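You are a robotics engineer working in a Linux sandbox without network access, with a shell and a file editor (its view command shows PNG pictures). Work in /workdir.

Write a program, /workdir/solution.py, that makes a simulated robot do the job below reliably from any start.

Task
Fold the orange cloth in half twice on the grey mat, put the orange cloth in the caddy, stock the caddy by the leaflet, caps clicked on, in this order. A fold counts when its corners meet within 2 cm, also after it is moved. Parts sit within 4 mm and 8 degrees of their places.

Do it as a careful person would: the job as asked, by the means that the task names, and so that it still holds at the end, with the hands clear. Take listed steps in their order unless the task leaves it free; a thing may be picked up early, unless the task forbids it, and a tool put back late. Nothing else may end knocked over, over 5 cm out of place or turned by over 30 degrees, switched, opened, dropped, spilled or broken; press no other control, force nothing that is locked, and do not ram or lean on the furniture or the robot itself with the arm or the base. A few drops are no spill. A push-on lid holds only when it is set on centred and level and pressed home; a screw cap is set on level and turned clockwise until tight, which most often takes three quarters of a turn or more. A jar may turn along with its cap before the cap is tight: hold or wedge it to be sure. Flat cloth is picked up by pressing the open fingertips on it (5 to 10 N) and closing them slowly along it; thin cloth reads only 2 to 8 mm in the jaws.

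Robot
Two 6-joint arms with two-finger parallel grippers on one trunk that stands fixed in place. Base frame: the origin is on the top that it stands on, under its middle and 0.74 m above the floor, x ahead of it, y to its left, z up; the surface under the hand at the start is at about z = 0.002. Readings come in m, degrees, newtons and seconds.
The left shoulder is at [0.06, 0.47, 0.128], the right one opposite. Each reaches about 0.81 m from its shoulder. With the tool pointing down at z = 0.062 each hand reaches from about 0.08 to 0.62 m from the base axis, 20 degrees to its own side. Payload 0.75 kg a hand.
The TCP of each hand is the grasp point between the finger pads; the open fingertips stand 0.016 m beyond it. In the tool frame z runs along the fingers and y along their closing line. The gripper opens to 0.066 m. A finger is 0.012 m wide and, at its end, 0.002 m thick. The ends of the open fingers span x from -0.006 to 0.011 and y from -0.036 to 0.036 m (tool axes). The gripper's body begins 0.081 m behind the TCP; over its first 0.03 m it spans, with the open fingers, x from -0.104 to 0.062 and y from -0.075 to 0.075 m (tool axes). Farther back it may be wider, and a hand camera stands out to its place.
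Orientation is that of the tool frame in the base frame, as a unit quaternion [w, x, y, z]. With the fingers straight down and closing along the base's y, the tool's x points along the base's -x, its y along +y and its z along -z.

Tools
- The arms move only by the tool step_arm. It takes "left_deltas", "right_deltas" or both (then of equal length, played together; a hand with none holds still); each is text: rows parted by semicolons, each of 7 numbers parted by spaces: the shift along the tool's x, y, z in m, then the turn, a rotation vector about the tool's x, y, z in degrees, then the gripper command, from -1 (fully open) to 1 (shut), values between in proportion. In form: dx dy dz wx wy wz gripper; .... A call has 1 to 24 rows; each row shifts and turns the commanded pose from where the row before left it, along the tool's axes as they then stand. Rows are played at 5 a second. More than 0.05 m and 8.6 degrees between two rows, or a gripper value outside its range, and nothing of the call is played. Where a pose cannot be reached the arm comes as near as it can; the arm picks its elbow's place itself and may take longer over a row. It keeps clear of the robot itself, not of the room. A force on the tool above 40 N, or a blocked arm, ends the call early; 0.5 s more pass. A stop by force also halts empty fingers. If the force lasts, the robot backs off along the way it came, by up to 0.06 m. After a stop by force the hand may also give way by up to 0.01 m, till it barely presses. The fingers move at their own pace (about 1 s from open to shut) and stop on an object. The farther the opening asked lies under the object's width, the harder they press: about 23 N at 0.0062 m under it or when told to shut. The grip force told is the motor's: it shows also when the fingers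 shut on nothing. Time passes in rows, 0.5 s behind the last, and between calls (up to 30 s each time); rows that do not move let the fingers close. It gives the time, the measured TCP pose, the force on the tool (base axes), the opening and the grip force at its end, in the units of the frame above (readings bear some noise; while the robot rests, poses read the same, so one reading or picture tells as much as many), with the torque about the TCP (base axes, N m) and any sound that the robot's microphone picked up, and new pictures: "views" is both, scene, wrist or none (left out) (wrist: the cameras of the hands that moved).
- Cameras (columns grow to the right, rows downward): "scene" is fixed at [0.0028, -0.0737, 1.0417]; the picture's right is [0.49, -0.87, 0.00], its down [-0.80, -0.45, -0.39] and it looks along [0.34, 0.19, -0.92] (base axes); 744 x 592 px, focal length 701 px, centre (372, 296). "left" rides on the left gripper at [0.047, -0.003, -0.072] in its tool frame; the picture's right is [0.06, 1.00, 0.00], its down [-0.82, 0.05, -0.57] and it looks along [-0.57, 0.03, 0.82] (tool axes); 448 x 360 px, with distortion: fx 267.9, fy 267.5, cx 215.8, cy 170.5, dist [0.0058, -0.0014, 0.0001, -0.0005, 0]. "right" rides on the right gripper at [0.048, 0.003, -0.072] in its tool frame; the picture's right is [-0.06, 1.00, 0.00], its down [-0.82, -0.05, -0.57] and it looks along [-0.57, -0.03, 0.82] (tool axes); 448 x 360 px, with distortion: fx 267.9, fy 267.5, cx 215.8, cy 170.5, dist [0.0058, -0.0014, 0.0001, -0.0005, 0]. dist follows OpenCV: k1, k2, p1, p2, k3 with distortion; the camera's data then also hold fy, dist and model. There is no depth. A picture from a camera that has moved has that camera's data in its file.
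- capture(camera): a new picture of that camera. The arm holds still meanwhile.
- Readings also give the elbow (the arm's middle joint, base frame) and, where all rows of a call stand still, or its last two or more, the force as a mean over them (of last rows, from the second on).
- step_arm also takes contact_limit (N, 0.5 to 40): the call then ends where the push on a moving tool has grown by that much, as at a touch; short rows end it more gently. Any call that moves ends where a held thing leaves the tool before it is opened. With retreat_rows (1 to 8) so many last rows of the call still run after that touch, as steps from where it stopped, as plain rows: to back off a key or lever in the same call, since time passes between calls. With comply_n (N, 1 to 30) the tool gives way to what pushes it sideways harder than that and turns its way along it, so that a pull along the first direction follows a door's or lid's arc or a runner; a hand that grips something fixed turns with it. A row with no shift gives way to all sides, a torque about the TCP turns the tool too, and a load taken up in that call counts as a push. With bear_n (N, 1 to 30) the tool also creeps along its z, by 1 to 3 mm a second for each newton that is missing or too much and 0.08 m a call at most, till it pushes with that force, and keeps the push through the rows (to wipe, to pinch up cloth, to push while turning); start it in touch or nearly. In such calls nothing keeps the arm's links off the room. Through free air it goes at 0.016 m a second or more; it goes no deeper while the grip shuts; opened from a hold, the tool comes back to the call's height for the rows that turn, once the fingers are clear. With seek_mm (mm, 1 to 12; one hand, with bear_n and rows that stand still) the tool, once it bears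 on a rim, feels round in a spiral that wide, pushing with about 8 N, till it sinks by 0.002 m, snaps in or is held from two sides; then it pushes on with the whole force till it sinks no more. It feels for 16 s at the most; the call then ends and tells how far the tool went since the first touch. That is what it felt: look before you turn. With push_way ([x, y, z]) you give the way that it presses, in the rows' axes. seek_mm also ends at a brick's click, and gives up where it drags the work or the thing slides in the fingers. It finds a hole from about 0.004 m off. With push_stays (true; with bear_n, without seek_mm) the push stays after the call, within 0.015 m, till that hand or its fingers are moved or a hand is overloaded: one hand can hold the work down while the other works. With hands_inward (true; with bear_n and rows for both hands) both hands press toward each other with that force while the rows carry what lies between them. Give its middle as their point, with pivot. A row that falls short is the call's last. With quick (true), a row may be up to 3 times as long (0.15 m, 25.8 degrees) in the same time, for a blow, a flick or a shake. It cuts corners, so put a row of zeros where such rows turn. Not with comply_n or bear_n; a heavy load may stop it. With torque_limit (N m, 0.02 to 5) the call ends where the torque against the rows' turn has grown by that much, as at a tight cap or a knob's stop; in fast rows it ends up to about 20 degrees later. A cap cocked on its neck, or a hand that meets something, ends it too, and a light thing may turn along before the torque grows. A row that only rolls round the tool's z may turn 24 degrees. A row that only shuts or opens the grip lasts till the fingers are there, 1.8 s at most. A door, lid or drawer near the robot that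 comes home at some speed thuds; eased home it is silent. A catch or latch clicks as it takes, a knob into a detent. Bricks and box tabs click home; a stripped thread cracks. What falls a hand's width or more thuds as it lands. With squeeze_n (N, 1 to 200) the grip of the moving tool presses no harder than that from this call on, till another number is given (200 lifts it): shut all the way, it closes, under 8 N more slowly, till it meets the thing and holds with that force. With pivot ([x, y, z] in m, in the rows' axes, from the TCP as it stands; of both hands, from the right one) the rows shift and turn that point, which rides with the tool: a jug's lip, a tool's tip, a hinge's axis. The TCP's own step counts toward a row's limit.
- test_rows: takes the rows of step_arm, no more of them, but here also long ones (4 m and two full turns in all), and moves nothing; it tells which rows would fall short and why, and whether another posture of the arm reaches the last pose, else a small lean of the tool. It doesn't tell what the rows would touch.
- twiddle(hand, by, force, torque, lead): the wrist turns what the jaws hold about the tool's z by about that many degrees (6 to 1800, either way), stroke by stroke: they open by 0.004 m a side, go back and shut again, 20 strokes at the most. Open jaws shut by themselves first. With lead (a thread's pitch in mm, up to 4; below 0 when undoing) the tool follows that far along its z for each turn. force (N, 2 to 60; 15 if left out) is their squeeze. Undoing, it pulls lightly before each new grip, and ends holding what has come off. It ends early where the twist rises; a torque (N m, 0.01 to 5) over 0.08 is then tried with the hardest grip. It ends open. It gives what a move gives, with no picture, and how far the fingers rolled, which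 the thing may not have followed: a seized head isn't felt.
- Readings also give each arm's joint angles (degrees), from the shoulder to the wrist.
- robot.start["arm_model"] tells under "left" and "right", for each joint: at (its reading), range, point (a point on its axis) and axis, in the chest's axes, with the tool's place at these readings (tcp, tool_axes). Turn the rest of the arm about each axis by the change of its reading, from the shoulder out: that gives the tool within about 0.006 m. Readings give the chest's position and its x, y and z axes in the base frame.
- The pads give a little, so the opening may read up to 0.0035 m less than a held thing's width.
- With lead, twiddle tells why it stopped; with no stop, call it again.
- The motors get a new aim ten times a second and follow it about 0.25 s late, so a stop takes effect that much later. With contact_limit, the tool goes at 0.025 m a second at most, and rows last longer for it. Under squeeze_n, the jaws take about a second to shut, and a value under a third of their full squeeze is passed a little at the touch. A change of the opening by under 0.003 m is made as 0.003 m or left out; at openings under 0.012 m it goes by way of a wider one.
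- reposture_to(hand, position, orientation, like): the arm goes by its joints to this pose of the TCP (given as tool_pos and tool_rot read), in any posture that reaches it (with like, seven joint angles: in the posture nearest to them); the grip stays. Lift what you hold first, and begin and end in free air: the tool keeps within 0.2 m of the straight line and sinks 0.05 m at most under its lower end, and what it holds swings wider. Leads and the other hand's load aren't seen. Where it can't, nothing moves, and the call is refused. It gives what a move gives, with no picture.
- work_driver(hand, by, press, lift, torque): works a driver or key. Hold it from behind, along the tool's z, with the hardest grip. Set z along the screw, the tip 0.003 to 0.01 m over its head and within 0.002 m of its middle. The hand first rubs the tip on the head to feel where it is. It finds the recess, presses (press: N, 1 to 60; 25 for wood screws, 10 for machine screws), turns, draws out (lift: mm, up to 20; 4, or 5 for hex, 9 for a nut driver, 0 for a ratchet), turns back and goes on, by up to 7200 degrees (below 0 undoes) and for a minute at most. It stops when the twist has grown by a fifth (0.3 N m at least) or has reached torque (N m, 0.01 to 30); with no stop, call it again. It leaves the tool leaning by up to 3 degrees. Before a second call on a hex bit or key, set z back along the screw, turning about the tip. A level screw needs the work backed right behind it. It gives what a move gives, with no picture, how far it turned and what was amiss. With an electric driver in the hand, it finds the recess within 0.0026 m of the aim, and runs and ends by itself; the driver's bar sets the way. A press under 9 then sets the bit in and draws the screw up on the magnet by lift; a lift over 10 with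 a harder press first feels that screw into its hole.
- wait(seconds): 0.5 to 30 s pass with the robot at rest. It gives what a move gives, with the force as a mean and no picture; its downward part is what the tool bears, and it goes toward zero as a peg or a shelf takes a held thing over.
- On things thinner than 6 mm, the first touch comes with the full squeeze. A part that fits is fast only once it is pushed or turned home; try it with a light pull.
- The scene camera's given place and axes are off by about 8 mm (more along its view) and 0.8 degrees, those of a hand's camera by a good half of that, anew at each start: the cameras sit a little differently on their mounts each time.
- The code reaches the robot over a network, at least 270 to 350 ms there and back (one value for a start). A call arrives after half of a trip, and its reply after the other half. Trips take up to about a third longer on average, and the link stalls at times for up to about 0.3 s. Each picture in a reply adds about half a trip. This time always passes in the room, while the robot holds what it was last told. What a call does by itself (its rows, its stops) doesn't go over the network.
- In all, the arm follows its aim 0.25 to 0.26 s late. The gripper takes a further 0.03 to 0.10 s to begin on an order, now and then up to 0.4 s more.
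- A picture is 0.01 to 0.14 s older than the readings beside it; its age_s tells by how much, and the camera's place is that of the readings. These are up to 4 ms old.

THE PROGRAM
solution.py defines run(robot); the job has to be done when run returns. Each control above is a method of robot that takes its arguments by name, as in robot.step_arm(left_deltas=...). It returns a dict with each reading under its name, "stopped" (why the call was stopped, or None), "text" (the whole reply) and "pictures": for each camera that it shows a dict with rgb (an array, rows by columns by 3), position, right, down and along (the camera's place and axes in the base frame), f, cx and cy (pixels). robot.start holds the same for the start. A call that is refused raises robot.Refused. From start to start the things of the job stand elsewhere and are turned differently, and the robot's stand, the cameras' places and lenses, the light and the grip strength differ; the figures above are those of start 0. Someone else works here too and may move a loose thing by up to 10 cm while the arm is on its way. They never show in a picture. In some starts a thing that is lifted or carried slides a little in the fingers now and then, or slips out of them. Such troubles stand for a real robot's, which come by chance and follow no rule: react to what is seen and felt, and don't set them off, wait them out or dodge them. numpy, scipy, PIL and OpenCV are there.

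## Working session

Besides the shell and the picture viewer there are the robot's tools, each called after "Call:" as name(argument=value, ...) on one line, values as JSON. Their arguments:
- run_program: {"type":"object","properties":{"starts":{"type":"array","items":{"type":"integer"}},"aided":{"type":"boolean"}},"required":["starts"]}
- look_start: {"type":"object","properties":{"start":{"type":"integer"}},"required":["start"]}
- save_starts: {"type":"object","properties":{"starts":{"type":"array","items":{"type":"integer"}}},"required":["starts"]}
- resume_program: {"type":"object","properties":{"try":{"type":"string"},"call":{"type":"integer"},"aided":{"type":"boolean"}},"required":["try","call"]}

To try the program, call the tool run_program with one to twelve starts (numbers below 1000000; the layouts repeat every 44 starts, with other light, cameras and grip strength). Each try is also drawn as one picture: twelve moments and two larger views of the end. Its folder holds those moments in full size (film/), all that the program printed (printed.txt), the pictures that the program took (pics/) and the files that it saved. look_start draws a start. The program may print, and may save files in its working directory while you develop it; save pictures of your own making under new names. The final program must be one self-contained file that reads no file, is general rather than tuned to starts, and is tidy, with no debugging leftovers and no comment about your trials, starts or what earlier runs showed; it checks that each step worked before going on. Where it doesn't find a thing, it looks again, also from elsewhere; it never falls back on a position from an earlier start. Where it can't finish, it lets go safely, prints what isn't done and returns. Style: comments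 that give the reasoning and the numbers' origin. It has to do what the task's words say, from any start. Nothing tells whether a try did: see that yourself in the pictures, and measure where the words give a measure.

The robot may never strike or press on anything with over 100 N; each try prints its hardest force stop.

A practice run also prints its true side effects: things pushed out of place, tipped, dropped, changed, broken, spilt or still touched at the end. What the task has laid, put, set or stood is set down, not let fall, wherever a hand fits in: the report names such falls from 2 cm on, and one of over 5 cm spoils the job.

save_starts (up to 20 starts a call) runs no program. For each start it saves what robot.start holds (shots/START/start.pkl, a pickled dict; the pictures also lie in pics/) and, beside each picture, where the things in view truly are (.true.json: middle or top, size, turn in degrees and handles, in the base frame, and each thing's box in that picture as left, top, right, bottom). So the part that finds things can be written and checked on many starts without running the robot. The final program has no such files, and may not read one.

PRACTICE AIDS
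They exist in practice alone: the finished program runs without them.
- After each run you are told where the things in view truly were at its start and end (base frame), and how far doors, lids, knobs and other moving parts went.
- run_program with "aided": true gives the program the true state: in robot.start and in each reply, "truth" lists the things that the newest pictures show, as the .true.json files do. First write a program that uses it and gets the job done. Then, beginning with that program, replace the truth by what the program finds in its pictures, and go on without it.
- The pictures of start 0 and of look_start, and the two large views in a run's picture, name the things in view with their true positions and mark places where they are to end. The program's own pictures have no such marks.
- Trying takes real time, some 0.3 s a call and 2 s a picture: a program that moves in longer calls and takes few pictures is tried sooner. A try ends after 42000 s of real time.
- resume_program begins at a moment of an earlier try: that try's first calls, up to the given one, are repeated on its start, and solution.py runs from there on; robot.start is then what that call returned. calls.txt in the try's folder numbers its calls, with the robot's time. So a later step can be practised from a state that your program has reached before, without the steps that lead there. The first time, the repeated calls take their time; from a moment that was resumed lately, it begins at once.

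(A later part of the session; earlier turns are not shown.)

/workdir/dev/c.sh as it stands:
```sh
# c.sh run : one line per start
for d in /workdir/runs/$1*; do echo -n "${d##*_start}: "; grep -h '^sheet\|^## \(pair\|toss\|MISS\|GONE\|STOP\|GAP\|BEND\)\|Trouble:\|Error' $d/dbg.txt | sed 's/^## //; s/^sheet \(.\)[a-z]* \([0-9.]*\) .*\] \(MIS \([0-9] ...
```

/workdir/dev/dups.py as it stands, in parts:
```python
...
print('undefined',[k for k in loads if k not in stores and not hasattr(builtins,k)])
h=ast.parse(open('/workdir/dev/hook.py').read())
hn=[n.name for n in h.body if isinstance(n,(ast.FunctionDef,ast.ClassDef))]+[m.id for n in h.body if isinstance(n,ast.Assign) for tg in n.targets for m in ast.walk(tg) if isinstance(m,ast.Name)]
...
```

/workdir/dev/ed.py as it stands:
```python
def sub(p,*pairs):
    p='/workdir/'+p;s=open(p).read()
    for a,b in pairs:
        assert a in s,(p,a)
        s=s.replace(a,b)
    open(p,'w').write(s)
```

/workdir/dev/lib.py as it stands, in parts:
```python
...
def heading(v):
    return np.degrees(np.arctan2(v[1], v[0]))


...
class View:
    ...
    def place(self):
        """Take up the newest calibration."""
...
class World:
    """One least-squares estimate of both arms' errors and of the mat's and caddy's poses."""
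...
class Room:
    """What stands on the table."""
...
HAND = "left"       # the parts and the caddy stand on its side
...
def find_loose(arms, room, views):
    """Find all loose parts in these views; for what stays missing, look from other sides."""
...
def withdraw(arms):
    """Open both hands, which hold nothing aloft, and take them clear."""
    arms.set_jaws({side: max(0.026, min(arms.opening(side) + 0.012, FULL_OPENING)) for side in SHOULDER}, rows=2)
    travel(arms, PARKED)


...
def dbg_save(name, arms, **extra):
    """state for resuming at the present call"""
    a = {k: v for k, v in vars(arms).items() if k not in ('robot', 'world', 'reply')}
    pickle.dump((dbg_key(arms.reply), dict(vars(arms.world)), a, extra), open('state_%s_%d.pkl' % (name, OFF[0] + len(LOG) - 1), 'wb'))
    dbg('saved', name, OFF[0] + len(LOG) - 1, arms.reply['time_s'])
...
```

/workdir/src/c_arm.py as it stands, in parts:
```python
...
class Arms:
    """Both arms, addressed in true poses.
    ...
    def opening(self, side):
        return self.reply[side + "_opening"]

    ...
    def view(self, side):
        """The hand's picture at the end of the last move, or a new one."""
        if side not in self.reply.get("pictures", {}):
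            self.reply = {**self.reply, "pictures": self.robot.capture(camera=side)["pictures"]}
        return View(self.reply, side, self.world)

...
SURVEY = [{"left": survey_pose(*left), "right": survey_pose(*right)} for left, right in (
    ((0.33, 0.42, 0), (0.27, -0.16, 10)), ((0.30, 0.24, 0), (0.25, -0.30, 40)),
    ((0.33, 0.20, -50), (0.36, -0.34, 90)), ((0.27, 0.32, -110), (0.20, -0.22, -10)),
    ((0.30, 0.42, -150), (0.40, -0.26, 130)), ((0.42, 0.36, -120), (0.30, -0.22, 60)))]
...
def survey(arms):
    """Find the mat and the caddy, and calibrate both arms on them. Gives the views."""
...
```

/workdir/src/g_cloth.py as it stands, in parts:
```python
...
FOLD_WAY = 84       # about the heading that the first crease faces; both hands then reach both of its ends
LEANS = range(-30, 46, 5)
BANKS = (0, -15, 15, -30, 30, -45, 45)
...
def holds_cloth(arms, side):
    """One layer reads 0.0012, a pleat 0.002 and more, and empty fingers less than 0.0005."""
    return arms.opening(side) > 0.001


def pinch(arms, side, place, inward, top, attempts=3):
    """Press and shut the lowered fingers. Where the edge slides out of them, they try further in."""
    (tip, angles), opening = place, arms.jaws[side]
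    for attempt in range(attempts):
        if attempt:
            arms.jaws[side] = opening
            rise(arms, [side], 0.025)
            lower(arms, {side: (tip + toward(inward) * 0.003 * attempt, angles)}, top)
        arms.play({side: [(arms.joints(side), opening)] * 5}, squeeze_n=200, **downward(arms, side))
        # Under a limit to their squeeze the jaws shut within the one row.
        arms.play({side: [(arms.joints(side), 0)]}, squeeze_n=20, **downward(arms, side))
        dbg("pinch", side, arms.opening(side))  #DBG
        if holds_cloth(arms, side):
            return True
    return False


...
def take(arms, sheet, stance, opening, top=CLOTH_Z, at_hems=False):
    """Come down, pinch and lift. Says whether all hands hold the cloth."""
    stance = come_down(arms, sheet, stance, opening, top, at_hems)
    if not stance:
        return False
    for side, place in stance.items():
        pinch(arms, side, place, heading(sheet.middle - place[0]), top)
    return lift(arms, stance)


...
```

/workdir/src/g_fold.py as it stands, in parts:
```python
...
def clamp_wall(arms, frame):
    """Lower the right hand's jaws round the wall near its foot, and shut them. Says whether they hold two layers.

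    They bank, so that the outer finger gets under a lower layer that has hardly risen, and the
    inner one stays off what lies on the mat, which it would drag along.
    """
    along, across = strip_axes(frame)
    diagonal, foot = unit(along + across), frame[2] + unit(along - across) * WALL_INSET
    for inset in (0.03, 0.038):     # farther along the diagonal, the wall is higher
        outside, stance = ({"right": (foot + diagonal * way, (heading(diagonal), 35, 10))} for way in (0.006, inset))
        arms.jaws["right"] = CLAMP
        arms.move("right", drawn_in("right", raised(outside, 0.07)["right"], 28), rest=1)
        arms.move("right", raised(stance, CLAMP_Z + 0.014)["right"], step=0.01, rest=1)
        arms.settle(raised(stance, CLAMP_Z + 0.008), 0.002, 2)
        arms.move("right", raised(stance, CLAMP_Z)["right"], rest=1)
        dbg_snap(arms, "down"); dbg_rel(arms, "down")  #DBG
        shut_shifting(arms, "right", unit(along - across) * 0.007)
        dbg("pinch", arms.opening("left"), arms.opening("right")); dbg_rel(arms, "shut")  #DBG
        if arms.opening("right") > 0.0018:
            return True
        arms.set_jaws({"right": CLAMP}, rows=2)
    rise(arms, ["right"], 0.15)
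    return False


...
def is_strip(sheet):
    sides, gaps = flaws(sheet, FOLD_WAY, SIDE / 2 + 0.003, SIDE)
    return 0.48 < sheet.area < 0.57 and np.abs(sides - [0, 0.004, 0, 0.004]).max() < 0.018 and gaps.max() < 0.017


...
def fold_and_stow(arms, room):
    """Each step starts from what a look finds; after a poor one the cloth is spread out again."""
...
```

```bash
cd /workdir; cat > /tmp/e5.py <<'EOF'
import sys,re; sys.path.insert(0,'/workdir/dev')
from ed import sub
sub('src/g_cloth.py',
 ('''LEANS = range''','''# Shut fingers read less than 0.0005 when empty, 0.0012 on one layer and 0.002 or more on two.
ONE_LAYER, TWO_LAYERS = 0.001, 0.0018
LEANS = range'''),
 ('''    """One layer reads 0.0012, a pleat 0.002 and more, and empty fingers less than 0.0005."""
    return arms.opening(side) > 0.001''','''    return arms.opening(side) > ONE_LAYER'''),
 ('''def pinch(arms, side, place, inward, top, attempts=3):
    """Press and shut the lowered fingers. Where the edge slides out of them, they try further in."""''',
  '''def pinch(arms, side, place, inward, top, least):
    """Press and shut the lowered fingers. If they read less than least, the edge has slid out and they try further in."""'''),
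 ("for attempt in range(attempts):","for attempt in range(3):"),
 ('''        if holds_cloth(arms, side):
            return True
    return False
''','''        if arms.opening(side) > least:
            break
'''),
 ('''        pinch(arms, side, place, heading(sheet.middle - place[0]), top)''',
  '''        # For a fold it takes a whole pleat; on half of one the cloth hangs askew.
        pinch(arms, side, place, heading(sheet.middle - place[0]), top, TWO_LAYERS if at_hems else ONE_LAYER)'''))
sub('src/g_fold.py',
 ('arms.opening("right") > 0.0018','arms.opening("right") > TWO_LAYERS'),
 ('''    return 0.48 < sheet.area < 0.57 and np.abs(sides - [0, 0.004, 0, 0.004]).max() < 0.018 and gaps.max() < 0.017''',
  '''    # A wave in the hidden layer draws its end in; smooth strips taper by 0.011 at most.
    return (0.48 < sheet.area < 0.57 and np.abs(sides - [0, 0.004, 0, 0.004]).max() < 0.018 and gaps.max() < 0.017
            and abs(sides[0] - sides[2]) < 0.015)'''))
EOF
python /tmp/e5.py; grep -n "pinch(arms" src/*.py; cat > dev/x53.py <<'EOF'
_st=is_stowed;_n=[0]
def is_stowed(sheet,world):
    _n[0]+=1
    return _st(sheet,world) and _n[0]>1
_pk=is_packet
def is_packet(sheet):
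    return _pk(sheet) and (_n[0]!=1 or sheet.middle[1]<0.05)
def main(robot):
    arms = Arms(robot, World()); room=Room(arms.world)
    views = survey(arms); dbg_save("survey", arms)
    find_loose(arms, room, [view for view in views if view.side == HAND][:len(SURVEY)])
    fold_and_stow(arms, room); withdraw(arms)
EOF
python dev/build.py dev dev/x53.py; python dev/dups.py | grep -v "\[\]"
```

```text
src/g_cloth.py:82:def pinch(arms, side, place, inward, top, least):
src/g_cloth.py:137:        pinch(arms, side, place, heading(sheet.middle - place[0]), top, TWO_LAYERS if at_hems else ONE_LAYER)
lines 2648 long 1
```

Call:
run_program(starts=[105,97,98,90], aided=true)

```text
start 105: the program ran to its end; ended at 1610 s after 546 calls; force stops 0; side effects: none; picture: runs/148_start105/film.png
truly, at the start (base frame, m): orange cloth middle [0.431, -0.144, 0.02], its own corners [[0.322, -0.104, 0.007], [0.384, -0.17, 0.003], [0.5, -0.24, 0.006], [0.483, -0.031, 0.004]], 35% lying open; grey mat top [0.375, -0.095, 0.002], turned -90.0 degrees; caddy top [0.446, 0.25, 0.004], turned -90.0 degrees; white spray bottle middle [0.24, 0.187, 0.048], turned -80.0 degrees; red air blower middle [0.48, 0.435, 0.059], turned -172.0 degrees; yellow swab tube middle [0.109, 0.022, 0.039], turned 126.0 degrees; green putty pot middle [0.256, 0.382, 0.022], turned 5.0 degrees; blue bottle cap middle [0.481, 0.493, 0.015], turned -103.0 degrees; black tube cap middle [0.356, 0.419, 0.009], turned -126.0 degrees; green pot lid middle [0.165, 0.356, 0.008], turned -104.0 degrees; teal cleaning caddy middle [0.415, 0.25, 0.017], turned -90.0 degrees; leaflet middle [0.644, 0.335, 0.133], turned -90.0 degrees
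truly, at the end (base frame, m): orange cloth middle [0.451, 0.264, 0.009], its own corners [[0.396, 0.191, 0.017], [0.407, 0.203, 0.007], [0.395, 0.194, 0.005], [0.389, 0.192, 0.012]], 25% lying open; grey mat top [0.375, -0.095, 0.002], turned -90.0 degrees; caddy top [0.446, 0.25, 0.004], turned -90.0 degrees; white spray bottle middle [0.24, 0.187, 0.048], turned -80.0 degrees; red air blower middle [0.48, 0.435, 0.059], turned -172.0 degrees; yellow swab tube middle [0.109, 0.022, 0.039], turned 125.0 degrees; green putty pot middle [0.256, 0.382, 0.022], turned 5.0 degrees; blue bottle cap middle [0.481, 0.493, 0.015], turned -103.0 degrees; black tube cap middle [0.356, 0.419, 0.009], turned -126.0 degrees; green pot lid middle [0.165, 0.356, 0.008], turned -104.0 degrees; red data plug middle [0.257, -0.495, 0.004], turned 90.0 degrees; yellow data plug middle [0.306, -0.495, 0.004], turned 90.0 degrees; red data lead middle [0.233, -0.403, 0.002]; yellow data lead middle [0.33, -0.403, 0.002]; yellow data plug middle [0.354, -0.495, 0.004], turned 90.0 degrees; teal cleaning caddy middle [0.415, 0.25, 0.017], turned -90.0 degrees

start 97: the program ran to its end; ended at 688 s after 250 calls; force stops 0; side effects: none; picture: runs/148_start97/film.png
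truly, at the start (base frame, m): orange cloth middle [0.41, -0.216, 0.02], its own corners [[0.303, -0.185, 0.003], [0.367, -0.243, 0.003], [0.485, -0.309, 0.005], [0.464, -0.093, 0.004]], 38% lying open; grey mat top [0.375, -0.145, 0.002], turned -90.0 degrees; white spray bottle middle [0.407, 0.355, 0.048], turned -136.0 degrees; red air blower middle [0.172, 0.272, 0.059], turned 99.0 degrees; yellow swab tube middle [0.353, 0.356, 0.039], turned -154.0 degrees; green putty pot middle [0.201, 0.131, 0.022], turned -79.0 degrees; blue bottle cap middle [0.465, 0.422, 0.015], turned 59.0 degrees; black tube cap middle [0.233, 0.351, 0.009], turned -37.0 degrees; green pot lid middle [0.399, 0.429, 0.008], turned 110.0 degrees; teal cleaning caddy middle [0.415, 0.2, 0.017], turned -90.0 degrees; leaflet middle [0.65, 0.284, 0.133], turned -90.0 degrees
truly, at the end (base frame, m): orange cloth middle [0.453, 0.212, 0.008], its own corners [[0.404, 0.132, 0.007], [0.41, 0.145, 0.013], [0.406, 0.133, 0.017], [0.409, 0.132, 0.005]], 26% lying open; grey mat top [0.375, -0.145, 0.002], turned -90.0 degrees; caddy top [0.446, 0.2, 0.004], turned -90.0 degrees; white spray bottle middle [0.407, 0.355, 0.048], turned -136.0 degrees; red air blower middle [0.172, 0.272, 0.059], turned 99.0 degrees; yellow swab tube middle [0.353, 0.356, 0.039], turned -154.0 degrees; green putty pot middle [0.201, 0.131, 0.022], turned -79.0 degrees; blue bottle cap middle [0.465, 0.422, 0.015], turned 59.0 degrees; black tube cap middle [0.233, 0.351, 0.009], turned -37.0 degrees; green pot lid middle [0.399, 0.429, 0.008], turned 110.0 degrees; teal cleaning caddy middle [0.415, 0.2, 0.017], turned -90.0 degrees; leaflet middle [0.65, 0.284, 0.133], turned -90.0 degrees
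<run_path>.Trouble: the cloth lies out of reach

start 98: the program ran to its end; ended at 660 s after 221 calls; force stops 0; side effects: none; picture: runs/148_start98/film.png
truly, at the start (base frame, m): orange cloth middle [0.404, -0.106, 0.019], its own corners [[0.293, -0.09, 0.003], [0.357, -0.139, 0.003], [0.496, -0.185, 0.005], [0.439, 0.023, 0.004]], 40% lying open; grey mat top [0.375, -0.145, 0.002], turned -90.0 degrees; caddy top [0.446, 0.2, 0.004], turned -90.0 degrees; white spray bottle middle [0.247, 0.122, 0.048], turned -156.0 degrees; red air blower middle [0.387, 0.364, 0.059], turned 163.0 degrees; yellow swab tube middle [0.295, 0.338, 0.039], turned 134.0 degrees; green putty pot middle [0.183, 0.157, 0.022], turned 73.0 degrees; blue bottle cap middle [0.509, 0.375, 0.015], turned 149.0 degrees; black tube cap middle [0.501, 0.456, 0.009], turned 145.0 degrees; green pot lid middle [0.12, 0.289, 0.008], turned -73.0 degrees; teal cleaning caddy middle [0.415, 0.2, 0.017], turned -90.0 degrees; leaflet middle [0.644, 0.285, 0.133], turned -90.0 degrees
truly, at the end (base frame, m): orange cloth middle [0.444, 0.222, 0.008], its own corners [[0.385, 0.155, 0.007], [0.376, 0.156, 0.007], [0.378, 0.154, 0.012], [0.386, 0.149, 0.005]], 26% lying open; grey mat top [0.375, -0.145, 0.002], turned -90.0 degrees; caddy top [0.446, 0.2, 0.004], turned -90.0 degrees; white spray bottle middle [0.247, 0.122, 0.048], turned -156.0 degrees; red air blower middle [0.387, 0.364, 0.059], turned 163.0 degrees; yellow swab tube middle [0.295, 0.338, 0.039], turned 134.0 degrees; green putty pot middle [0.183, 0.157, 0.022], turned 73.0 degrees; blue bottle cap middle [0.509, 0.375, 0.015], turned 149.0 degrees; black tube cap middle [0.501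, 0.456, 0.009], turned 145.0 degrees; green pot lid middle [0.12, 0.289, 0.008], turned -73.0 degrees; teal cleaning caddy middle [0.415, 0.2, 0.017], turned -90.0 degrees; leaflet middle [0.644, 0.285, 0.133], turned -90.0 degrees
<run_path>.Trouble: the cloth lies out of reach

start 90: the program ran to its end; ended at 723 s after 258 calls; force stops 0; side effects: none; picture: runs/148_start90/film.png
truly, at the start (base frame, m): orange cloth middle [0.379, -0.15, 0.021], its own corners [[0.29, -0.101, 0.022], [0.33, -0.17, 0.003], [0.401, -0.257, 0.003], [0.48, -0.06, 0.021]], 28% lying open; grey mat top [0.375, -0.145, 0.002], turned -90.0 degrees; caddy top [0.424, 0.152, 0.005], turned -180.0 degrees; white spray bottle middle [0.282, 0.415, 0.048], turned -4.0 degrees; red air blower middle [0.268, 0.318, 0.059], turned -8.0 degrees; yellow swab tube middle [0.219, 0.145, 0.039], turned -26.0 degrees; green putty pot middle [0.115, 0.179, 0.022], turned -58.0 degrees; blue bottle cap middle [0.449, 0.357, 0.015], turned -175.0 degrees; black tube cap middle [0.487, 0.46, 0.009], turned 41.0 degrees; green pot lid middle [0.197, 0.28, 0.008], turned 8.0 degrees; teal cleaning caddy middle [0.424, 0.183, 0.018], turned -180.0 degrees; leaflet middle [0.643, 0.285, 0.133], turned -90.0 degrees
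truly, at the end (base frame, m): orange cloth middle [0.425, 0.172, 0.01], its own corners [[0.368, 0.102, 0.013], [0.364, 0.101, 0.017], [0.37, 0.102, 0.027], [0.369, 0.099, 0.012]], 25% lying open; grey mat top [0.375, -0.145, 0.002], turned -90.0 degrees; caddy top [0.424, 0.152, 0.005], turned -180.0 degrees; white spray bottle middle [0.282, 0.415, 0.048], turned -4.0 degrees; red air blower middle [0.268, 0.318, 0.059], turned -8.0 degrees; yellow swab tube middle [0.219, 0.145, 0.039], turned -26.0 degrees; blue bottle cap middle [0.449, 0.357, 0.015], turned -175.0 degrees; black tube cap middle [0.487, 0.46, 0.009], turned 41.0 degrees; green pot lid middle [0.197, 0.28, 0.008], turned 8.0 degrees; teal cleaning caddy middle [0.424, 0.183, 0.018], turned -180.0 degrees; leaflet middle [0.643, 0.285, 0.133], turned -90.0 degrees
<run_path>.Trouble: the cloth lies out of reach
```

```bash
cd /workdir; bash dev/c.sh 148 | cut -c1-1500; tail -12 runs/148_start97/dbg.txt | cut -c1-260; grep -c "stopped\|out of reach" runs/148_*/dbg.txt
```

```text
105: BEND right 3.7 BEND right 3.7 BEND right 71.1 l.350 P179f x-x l.942 l1.016 s.540(34) STOP the cloth does not lie as it should toss right l.308 P236b 1-x STOP stopped in row 7 (right hand): the arm was blocked; the l.269 P217b x-x l.463 P228b x-x l.480 toss right l.403 P165b x-x GONE l.404 P199b x-x l.506 P229f x-x l.985 l1.004 s.527(22) p.287(22) t.264(27) STOP the cloth does not lie as it should toss left GAP -3 GAP -3 STOP None GAP -1 GAP -3 l.274 P209b x-x l.517 P204b x-x l.948 l1.008 l1.011 s.533(14) p.279(23) t.265(21) 
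90: l.288 P221f 3-x l.871 l.947 l.950 l.971 l.974 l.984 P121b 0-1 l.926 l1.007 s.525(10) p.263(15) t.259(15) STOP the cloth does not lie as it should <run_path>.Trouble: the cloth does not lie as it should <run_path>.Trouble: the cloth lies out of reach 
97: l.391 P184f 3-2~ l.940 l1.009 l1.011 l1.020 P157f 3-2 l.953 l1.009 s.533(10) p.267(15) t.262(15) STOP the cloth does not lie as it should <run_path>.Trouble: the cloth does not lie as it should <run_path>.Trouble: the cloth lies out of reach 
98: l.401 P157f 3-2 l.900 l.998 l1.003 l.996 P133b 0-1 l.928 l.996 s.526(10) p.274(11) t.261(12) STOP the cloth does not lie as it should <run_path>.Trouble: the cloth does not lie as it should <run_path>.Trouble: the cloth lies out of reach 
    try: main(Rec(robot))
         ~~~~^^^^^^^^^^^^
  File "solution.py", line 2893, in main
    fold_and_stow(arms, room); withdraw(arms)
    ~~~~~~~~~~~~~^^^^^^^^^^^^
  File "solution.py", line 2218, in fold_and_stow
    toss(arms, room, look_at_cloth(arms), next(count))
    ~~~~^^^^^^^^^^^^^^^^^^^^^^^^^^^^^^^^^^^^^^^^^^^^^^
  File "solution.py", line 1807, in toss
    raise Trouble("the cloth lies out of reach")
<run_path>.Trouble: the cloth lies out of reach

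runs/148_start105/dbg.txt:29
runs/148_start90/dbg.txt:2
runs/148_start97/dbg.txt:2
runs/148_start98/dbg.txt:2
```

```bash
cd /workdir; ls; wc -l src/*.py; ls runs | tail -8
```

```text
dev
pics
runs
shots
solution.py
src
start0
   173 src/a_kin.py
   487 src/b_view.py
   223 src/c_arm.py
   190 src/d_room.py
   269 src/e_find.py
   179 src/f_sheet.py
   221 src/g_cloth.py
   462 src/g_fold.py
   459 src/h_stock.py
    27 src/i_run.py
  2690 total
147_start102
147_start105
147_start143
147_start94
148_start105
148_start90
148_start97
148_start98
```

```bash
cd /workdir; cat src/c_arm.py
```

```text
# ---------------------------------------------------------------------------------------------
# Moving the arms
# ---------------------------------------------------------------------------------------------

ROWS_PER_CALL = 24
ROW_TURN = 6.0      # of the 8.6 degrees that a row may turn; the rest is room for the trailing
TRAVEL = 0.03       # m a row (0.15 m/s) in free air
GIVE = 0.2          # degrees that a joint's reading lags for each N m, measured against the table
SAFE_Z = 0.19       # the fingertips then clear the tallest part, 0.118, with a cap in them


def trailing(side, joints, way):
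    """How far each joint's command lies ahead of its reading; way (-1 to 1) is how it last turned.

    Measured in free air: the friction has a fixed part and one that grows with the load, and the
    shoulder also droops under the load.
    """
    load = gravity_torque(side, joints)
    friction = np.array([0.12, 0.15, 0.1, 0.12, 0.12, 0.12]) + np.array([0, 0.1, 0.07, 0, 0, 0]) * np.abs(load)
    return way * friction - np.array([0, 0.17, 0, 0, 0, 0]) * load


class Arms:
    """Both arms, addressed in true poses.

    Rows are steps from the last command, which is never told. It is taken to lie ahead of the
    joint readings by the trailing, so each move also makes up for what the one before fell short.
    """

    def __init__(self, robot, world):
        self.robot, self.world, self.reply = robot, world, robot.start
        self.way = {side: np.zeros(6) for side in SHOULDER}
        self.snaps = 0      # heard so far
        self.lead = {}      # of a command that was left beyond something firm
        self.jaws = {side: self.opening(side) for side in SHOULDER}

    def joints(self, side):
        return inverse(side, *read_pose(self.reply, side))

    def pose(self, side):
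        return self.world.tool_pose(side, self.joints(side))

    def tip(self, side):
        p, R = self.pose(side)
        return p + R @ TIP

    def opening(self, side):
        return self.reply[side + "_opening"]

    def told(self, side):
        """The joint readings that the last command would give in free air."""
        return self.joints(side) + self.lead.get(side, 0)

    def play(self, tracks, look=False, tied=False, **options):
        """Run equally long tracks of (joint readings, opening), one per hand, as rows.

        Says whether they ran to their end. What hands fall short that are tied to something is
        not made up for: that would wind the soft arms up, and they would spring when let go.
        """
        steps = [self.steps(side, track) for side, track in tracks.items()]
        rows = []
        for together in zip(*steps):    # a step that is too long for one row is split
            parts = 1 + int(max(max(norm(shift) / 0.049, norm(turn) / 8.5) for shift, turn, _ in together))
            rows += [[" ".join(f"{v:.6f}" for v in (*shift @ rot(turn * k / parts) / parts, *turn / parts, grip))
                      for shift, turn, grip in together] for k in range(parts)]
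        for first in range(0, len(rows), ROWS_PER_CALL):
            lines = zip(*rows[first:first + ROWS_PER_CALL])
            last = first + ROWS_PER_CALL >= len(rows)
            self.reply = self.robot.step_arm(**{side + "_deltas": "; ".join(own) for side, own in zip(tracks, lines)},
                                             views="wrist" if look and last else "none", **options)
            self.snaps += "snap" in self.reply["text"]
            dbg_move(self, {s: t[first:first + ROWS_PER_CALL] or t for s, t in tracks.items()}, options)  #DBG
            if self.reply["stopped"] or "out of reach" in self.reply["text"]:
                return False
        if tied:
            self.lead.update({side: track[-1][0] - self.joints(side) for side, track in tracks.items()})
        return True

    def steps(self, side, track):
        """(shift, turn, gripper command) from each command of the track to the next."""
        before, steps = self.told(side), []
        self.lead.pop(side, None)
        p0, R0 = forward(side, before + trailing(side, before, self.way[side]))[:2]
        for joints, self.jaws[side] in track:
            # A joint that is asked for a tenth of a degree or more counts as turning that way.
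            self.way[side] = np.clip(self.way[side] + 20 * (joints - before), -1, 1)
            p, R = forward(side, joints + trailing(side, joints, self.way[side]))[:2]
            steps.append((R0.T @ (p - p0), rotvec(R0.T @ R), np.clip(1 - 2 * self.jaws[side] / FULL_OPENING, -1, 1)))
            before, p0, R0 = joints, p, R
        return steps

    def track(self, routes, step):
        """Tracks along routes of poses; the hands pass their n-th poses at the same time."""
        tracks = {side: [] for side in routes}
        here = {side: self.world.tool_pose(side, self.told(side)) for side in routes}
        *_, last = legs = list(zip(*routes.values()))
        for leg in legs:
            count = 0 if leg is not last else 1
            for side, end in zip(routes, leg):
                swing, roll = swing_and_roll(side, here[side], end)
                count = max(count, norm(end[0] - here[side][0]) / step, np.hypot(norm(swing), roll) / ROW_TURN)
            count = int(np.ceil(count - 1e-3))
            for side, end in zip(routes, leg):
                poses = between(side, here[side], end, np.linspace(0, 1, count + 1)[1:])
                tracks[side] += [(self.world.joints_for(side, pose), self.jaws[side]) for pose in poses]
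                here[side] = end
        return tracks

    def move_all(self, routes, step=TRAVEL, rest=0, look=False, **options):
        tracks = self.track(routes, step)
        # A picture is up to 0.14 s older than its readings, so the hand rests a row before it.
        rest = max(rest, int(look))
        return self.play({side: t + t[-1:] * rest for side, t in tracks.items()}, look, **options)

    def move(self, side, *route, **options):
        return self.move_all({side: route}, **options)

    def set_jaws(self, openings, rows=1, look=False, **options):
        tracks = {side: [(self.joints(side), o)
                         for o in np.linspace(self.jaws[side], opening, rows + 1)[1:]]
                  for side, opening in openings.items()}
        return self.play(tracks, look, **options)

    def settle(self, poses, within=0.001, tries=3):
        """Move again till the fingertips lie this close to where the poses put them."""
        for _ in range(tries):
            off = {side: [pose] for side, pose in poses.items()
                   if norm(self.tip(side) - pose[0] - pose[1] @ TIP) > within}
            if off:
                self.move_all(off, rest=1)

    def push(self, side, pose, force=0.0, rows=4):
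        """Go to a pose that may be blocked, and press down on it with this force.

        Each joint is led by its own share of the load. A command that merely lies lower would
        tilt the soft arm and drag the work sideways.
        """
        start, end = self.told(side), self.world.joints_for(side, pose)
        end = end - GIVE * force * jacobian(side, end)[2]
        track = [(joints, self.jaws[side]) for joints in np.linspace(start, end, rows + 1)[1:]]
        self.play({side: track + track[-1:]}, tied=True)

    def reposture(self, side, pose):
        joints = self.world.joints_for(side, pose)
        p, R = forward(side, joints)[:2]
        self.reply = self.robot.reposture_to(hand=side, position=p.tolist(), like=np.insert(joints, 2, 0).tolist(),
                                             orientation=np.roll(Rotation.from_matrix(R).as_quat(), 1).tolist())
        dbg("## BEND", side, self.reply[side + "_joint angles"][3])  #DBG

    def view(self, side):
        """The hand's picture at the end of the last move, or a new one."""
        if side not in self.reply.get("pictures", {}):
            self.reply = {**self.reply, "pictures": self.robot.capture(camera=side)["pictures"]}
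        return View(self.reply, side, self.world)

    def look(self, poses):
        self.move_all({side: [pose] for side, pose in poses.items()}, look=True)
        return [self.view(side) for side in poses]


# ---------------------------------------------------------------------------------------------
# The first look round
# ---------------------------------------------------------------------------------------------

def survey_pose(x, y, yaw):
    return np.array([x, y, 0.27]), tool_rot(yaw, -12)


# Places over the table from which the cameras cover all that the hands can reach. The fingers hide
# the lower corners of a picture, so the views overlap and turn.
SURVEY = [{"left": survey_pose(*left), "right": survey_pose(*right)} for left, right in (
    ((0.33, 0.42, 0), (0.27, -0.16, 10)), ((0.30, 0.24, 0), (0.25, -0.30, 40)),
    ((0.33, 0.20, -50), (0.36, -0.34, 90)), ((0.27, 0.32, -110), (0.20, -0.22, -10)),
    ((0.30, 0.42, -150), (0.40, -0.26, 130)), ((0.42, 0.36, -120), (0.30, -0.22, 60)))]
ELSEWHERE = [survey_pose(*place) for place in (
    (0.26, 0.50, 20), (0.40, 0.46, -60), (0.38, 0.24, 60), (0.28, 0.16, 40), (0.22, 0.14, -60),
    (0.26, 0.10, -140), (0.16, 0.24, -150), (0.24, 0.30, 170))]
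PARKED = {"left": (np.array([0.30, 0.36, 0.27]), tool_rot(-20)),
          "right": (np.array([0.28, -0.44, 0.27]), tool_rot(20))}


def check_poses(side, target, turns, leans, height):
    """Reachable poses that look at the target from several sides."""
    outward = heading(target - SHOULDER[side])
    poses = [looking_at(target, outward + turn, lean, height) for turn, lean in zip(turns, leans)]
    return [pose for pose in poses if reachable(side, *pose) and pose[0][0] < 0.45]


def survey(arms):
    """Find the mat and the caddy, and calibrate both arms on them. Gives the views."""
    world = arms.world
    arms.jaws.update(dict.fromkeys(SHOULDER, FULL_OPENING))
    travel(arms, SURVEY[0])
    views = [view for poses in SURVEY for view in arms.look(poses)]
    for side in SHOULDER:
        own = [view for view in views if view.side == side]
        world.mounts[side] = (np.mean([v.given_mount[0] for v in own], 0),
                              Rotation.from_matrix([v.given_mount[1] for v in own]).mean().as_matrix())
        world.learn_cast(own)
    world.adjust(views, ("fingers",), WIDE)

    for thing, find, sides in (("mat", find_mat, ("right", "left")), ("caddy", find_caddy, ("left",))):
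        if not find(world, [view for view in views if view.side in sides]):
            views += [view for pose in ELSEWHERE for view in arms.look({"left": pose, "right": PARKED["right"]})]
            if not find(world, [view for view in views if view.side in sides]):
                raise Trouble(f"the {thing} was not found")
    world.adjust(views, ("mat", "caddy"), WIDE, keep=False)

    # Lower and leaning postures, like those of the work, pin the joints' zeros down.
    middle = world.pose("mat")[0]
    for offset, turns, leans in (((0.12, 0.1), (-25, 25), (25, 10)), ((-0.1, 0.1), (-70, 0, 70), (0, 20, 0)),
                                 ((0.1, -0.1), (-40, 40), (-15, 15))):
        for pose in check_poses("right", middle + [*offset, 0], turns, leans, 0.16):
            views += arms.look({"right": pose})
    arms.move("right", PARKED["right"])
    for target, turns, leans in ((world.point("caddy", SOCKETS.mean(0)), (-100, -35, 35, 100), (0, -15, 0, 0)),
                                 (middle + [-0.05, 0.13, 0], (-20, 15), (15, 30)),
                                 (middle + [0.08, 0.08, 0], (0,), (35,))):
        for pose in check_poses("left", target, turns, leans, 0.18):
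            views += arms.look({"left": pose})
    arms.move("left", PARKED["left"])
    world.adjust(views, ("mat", "caddy"), WIDE)
    return views
```

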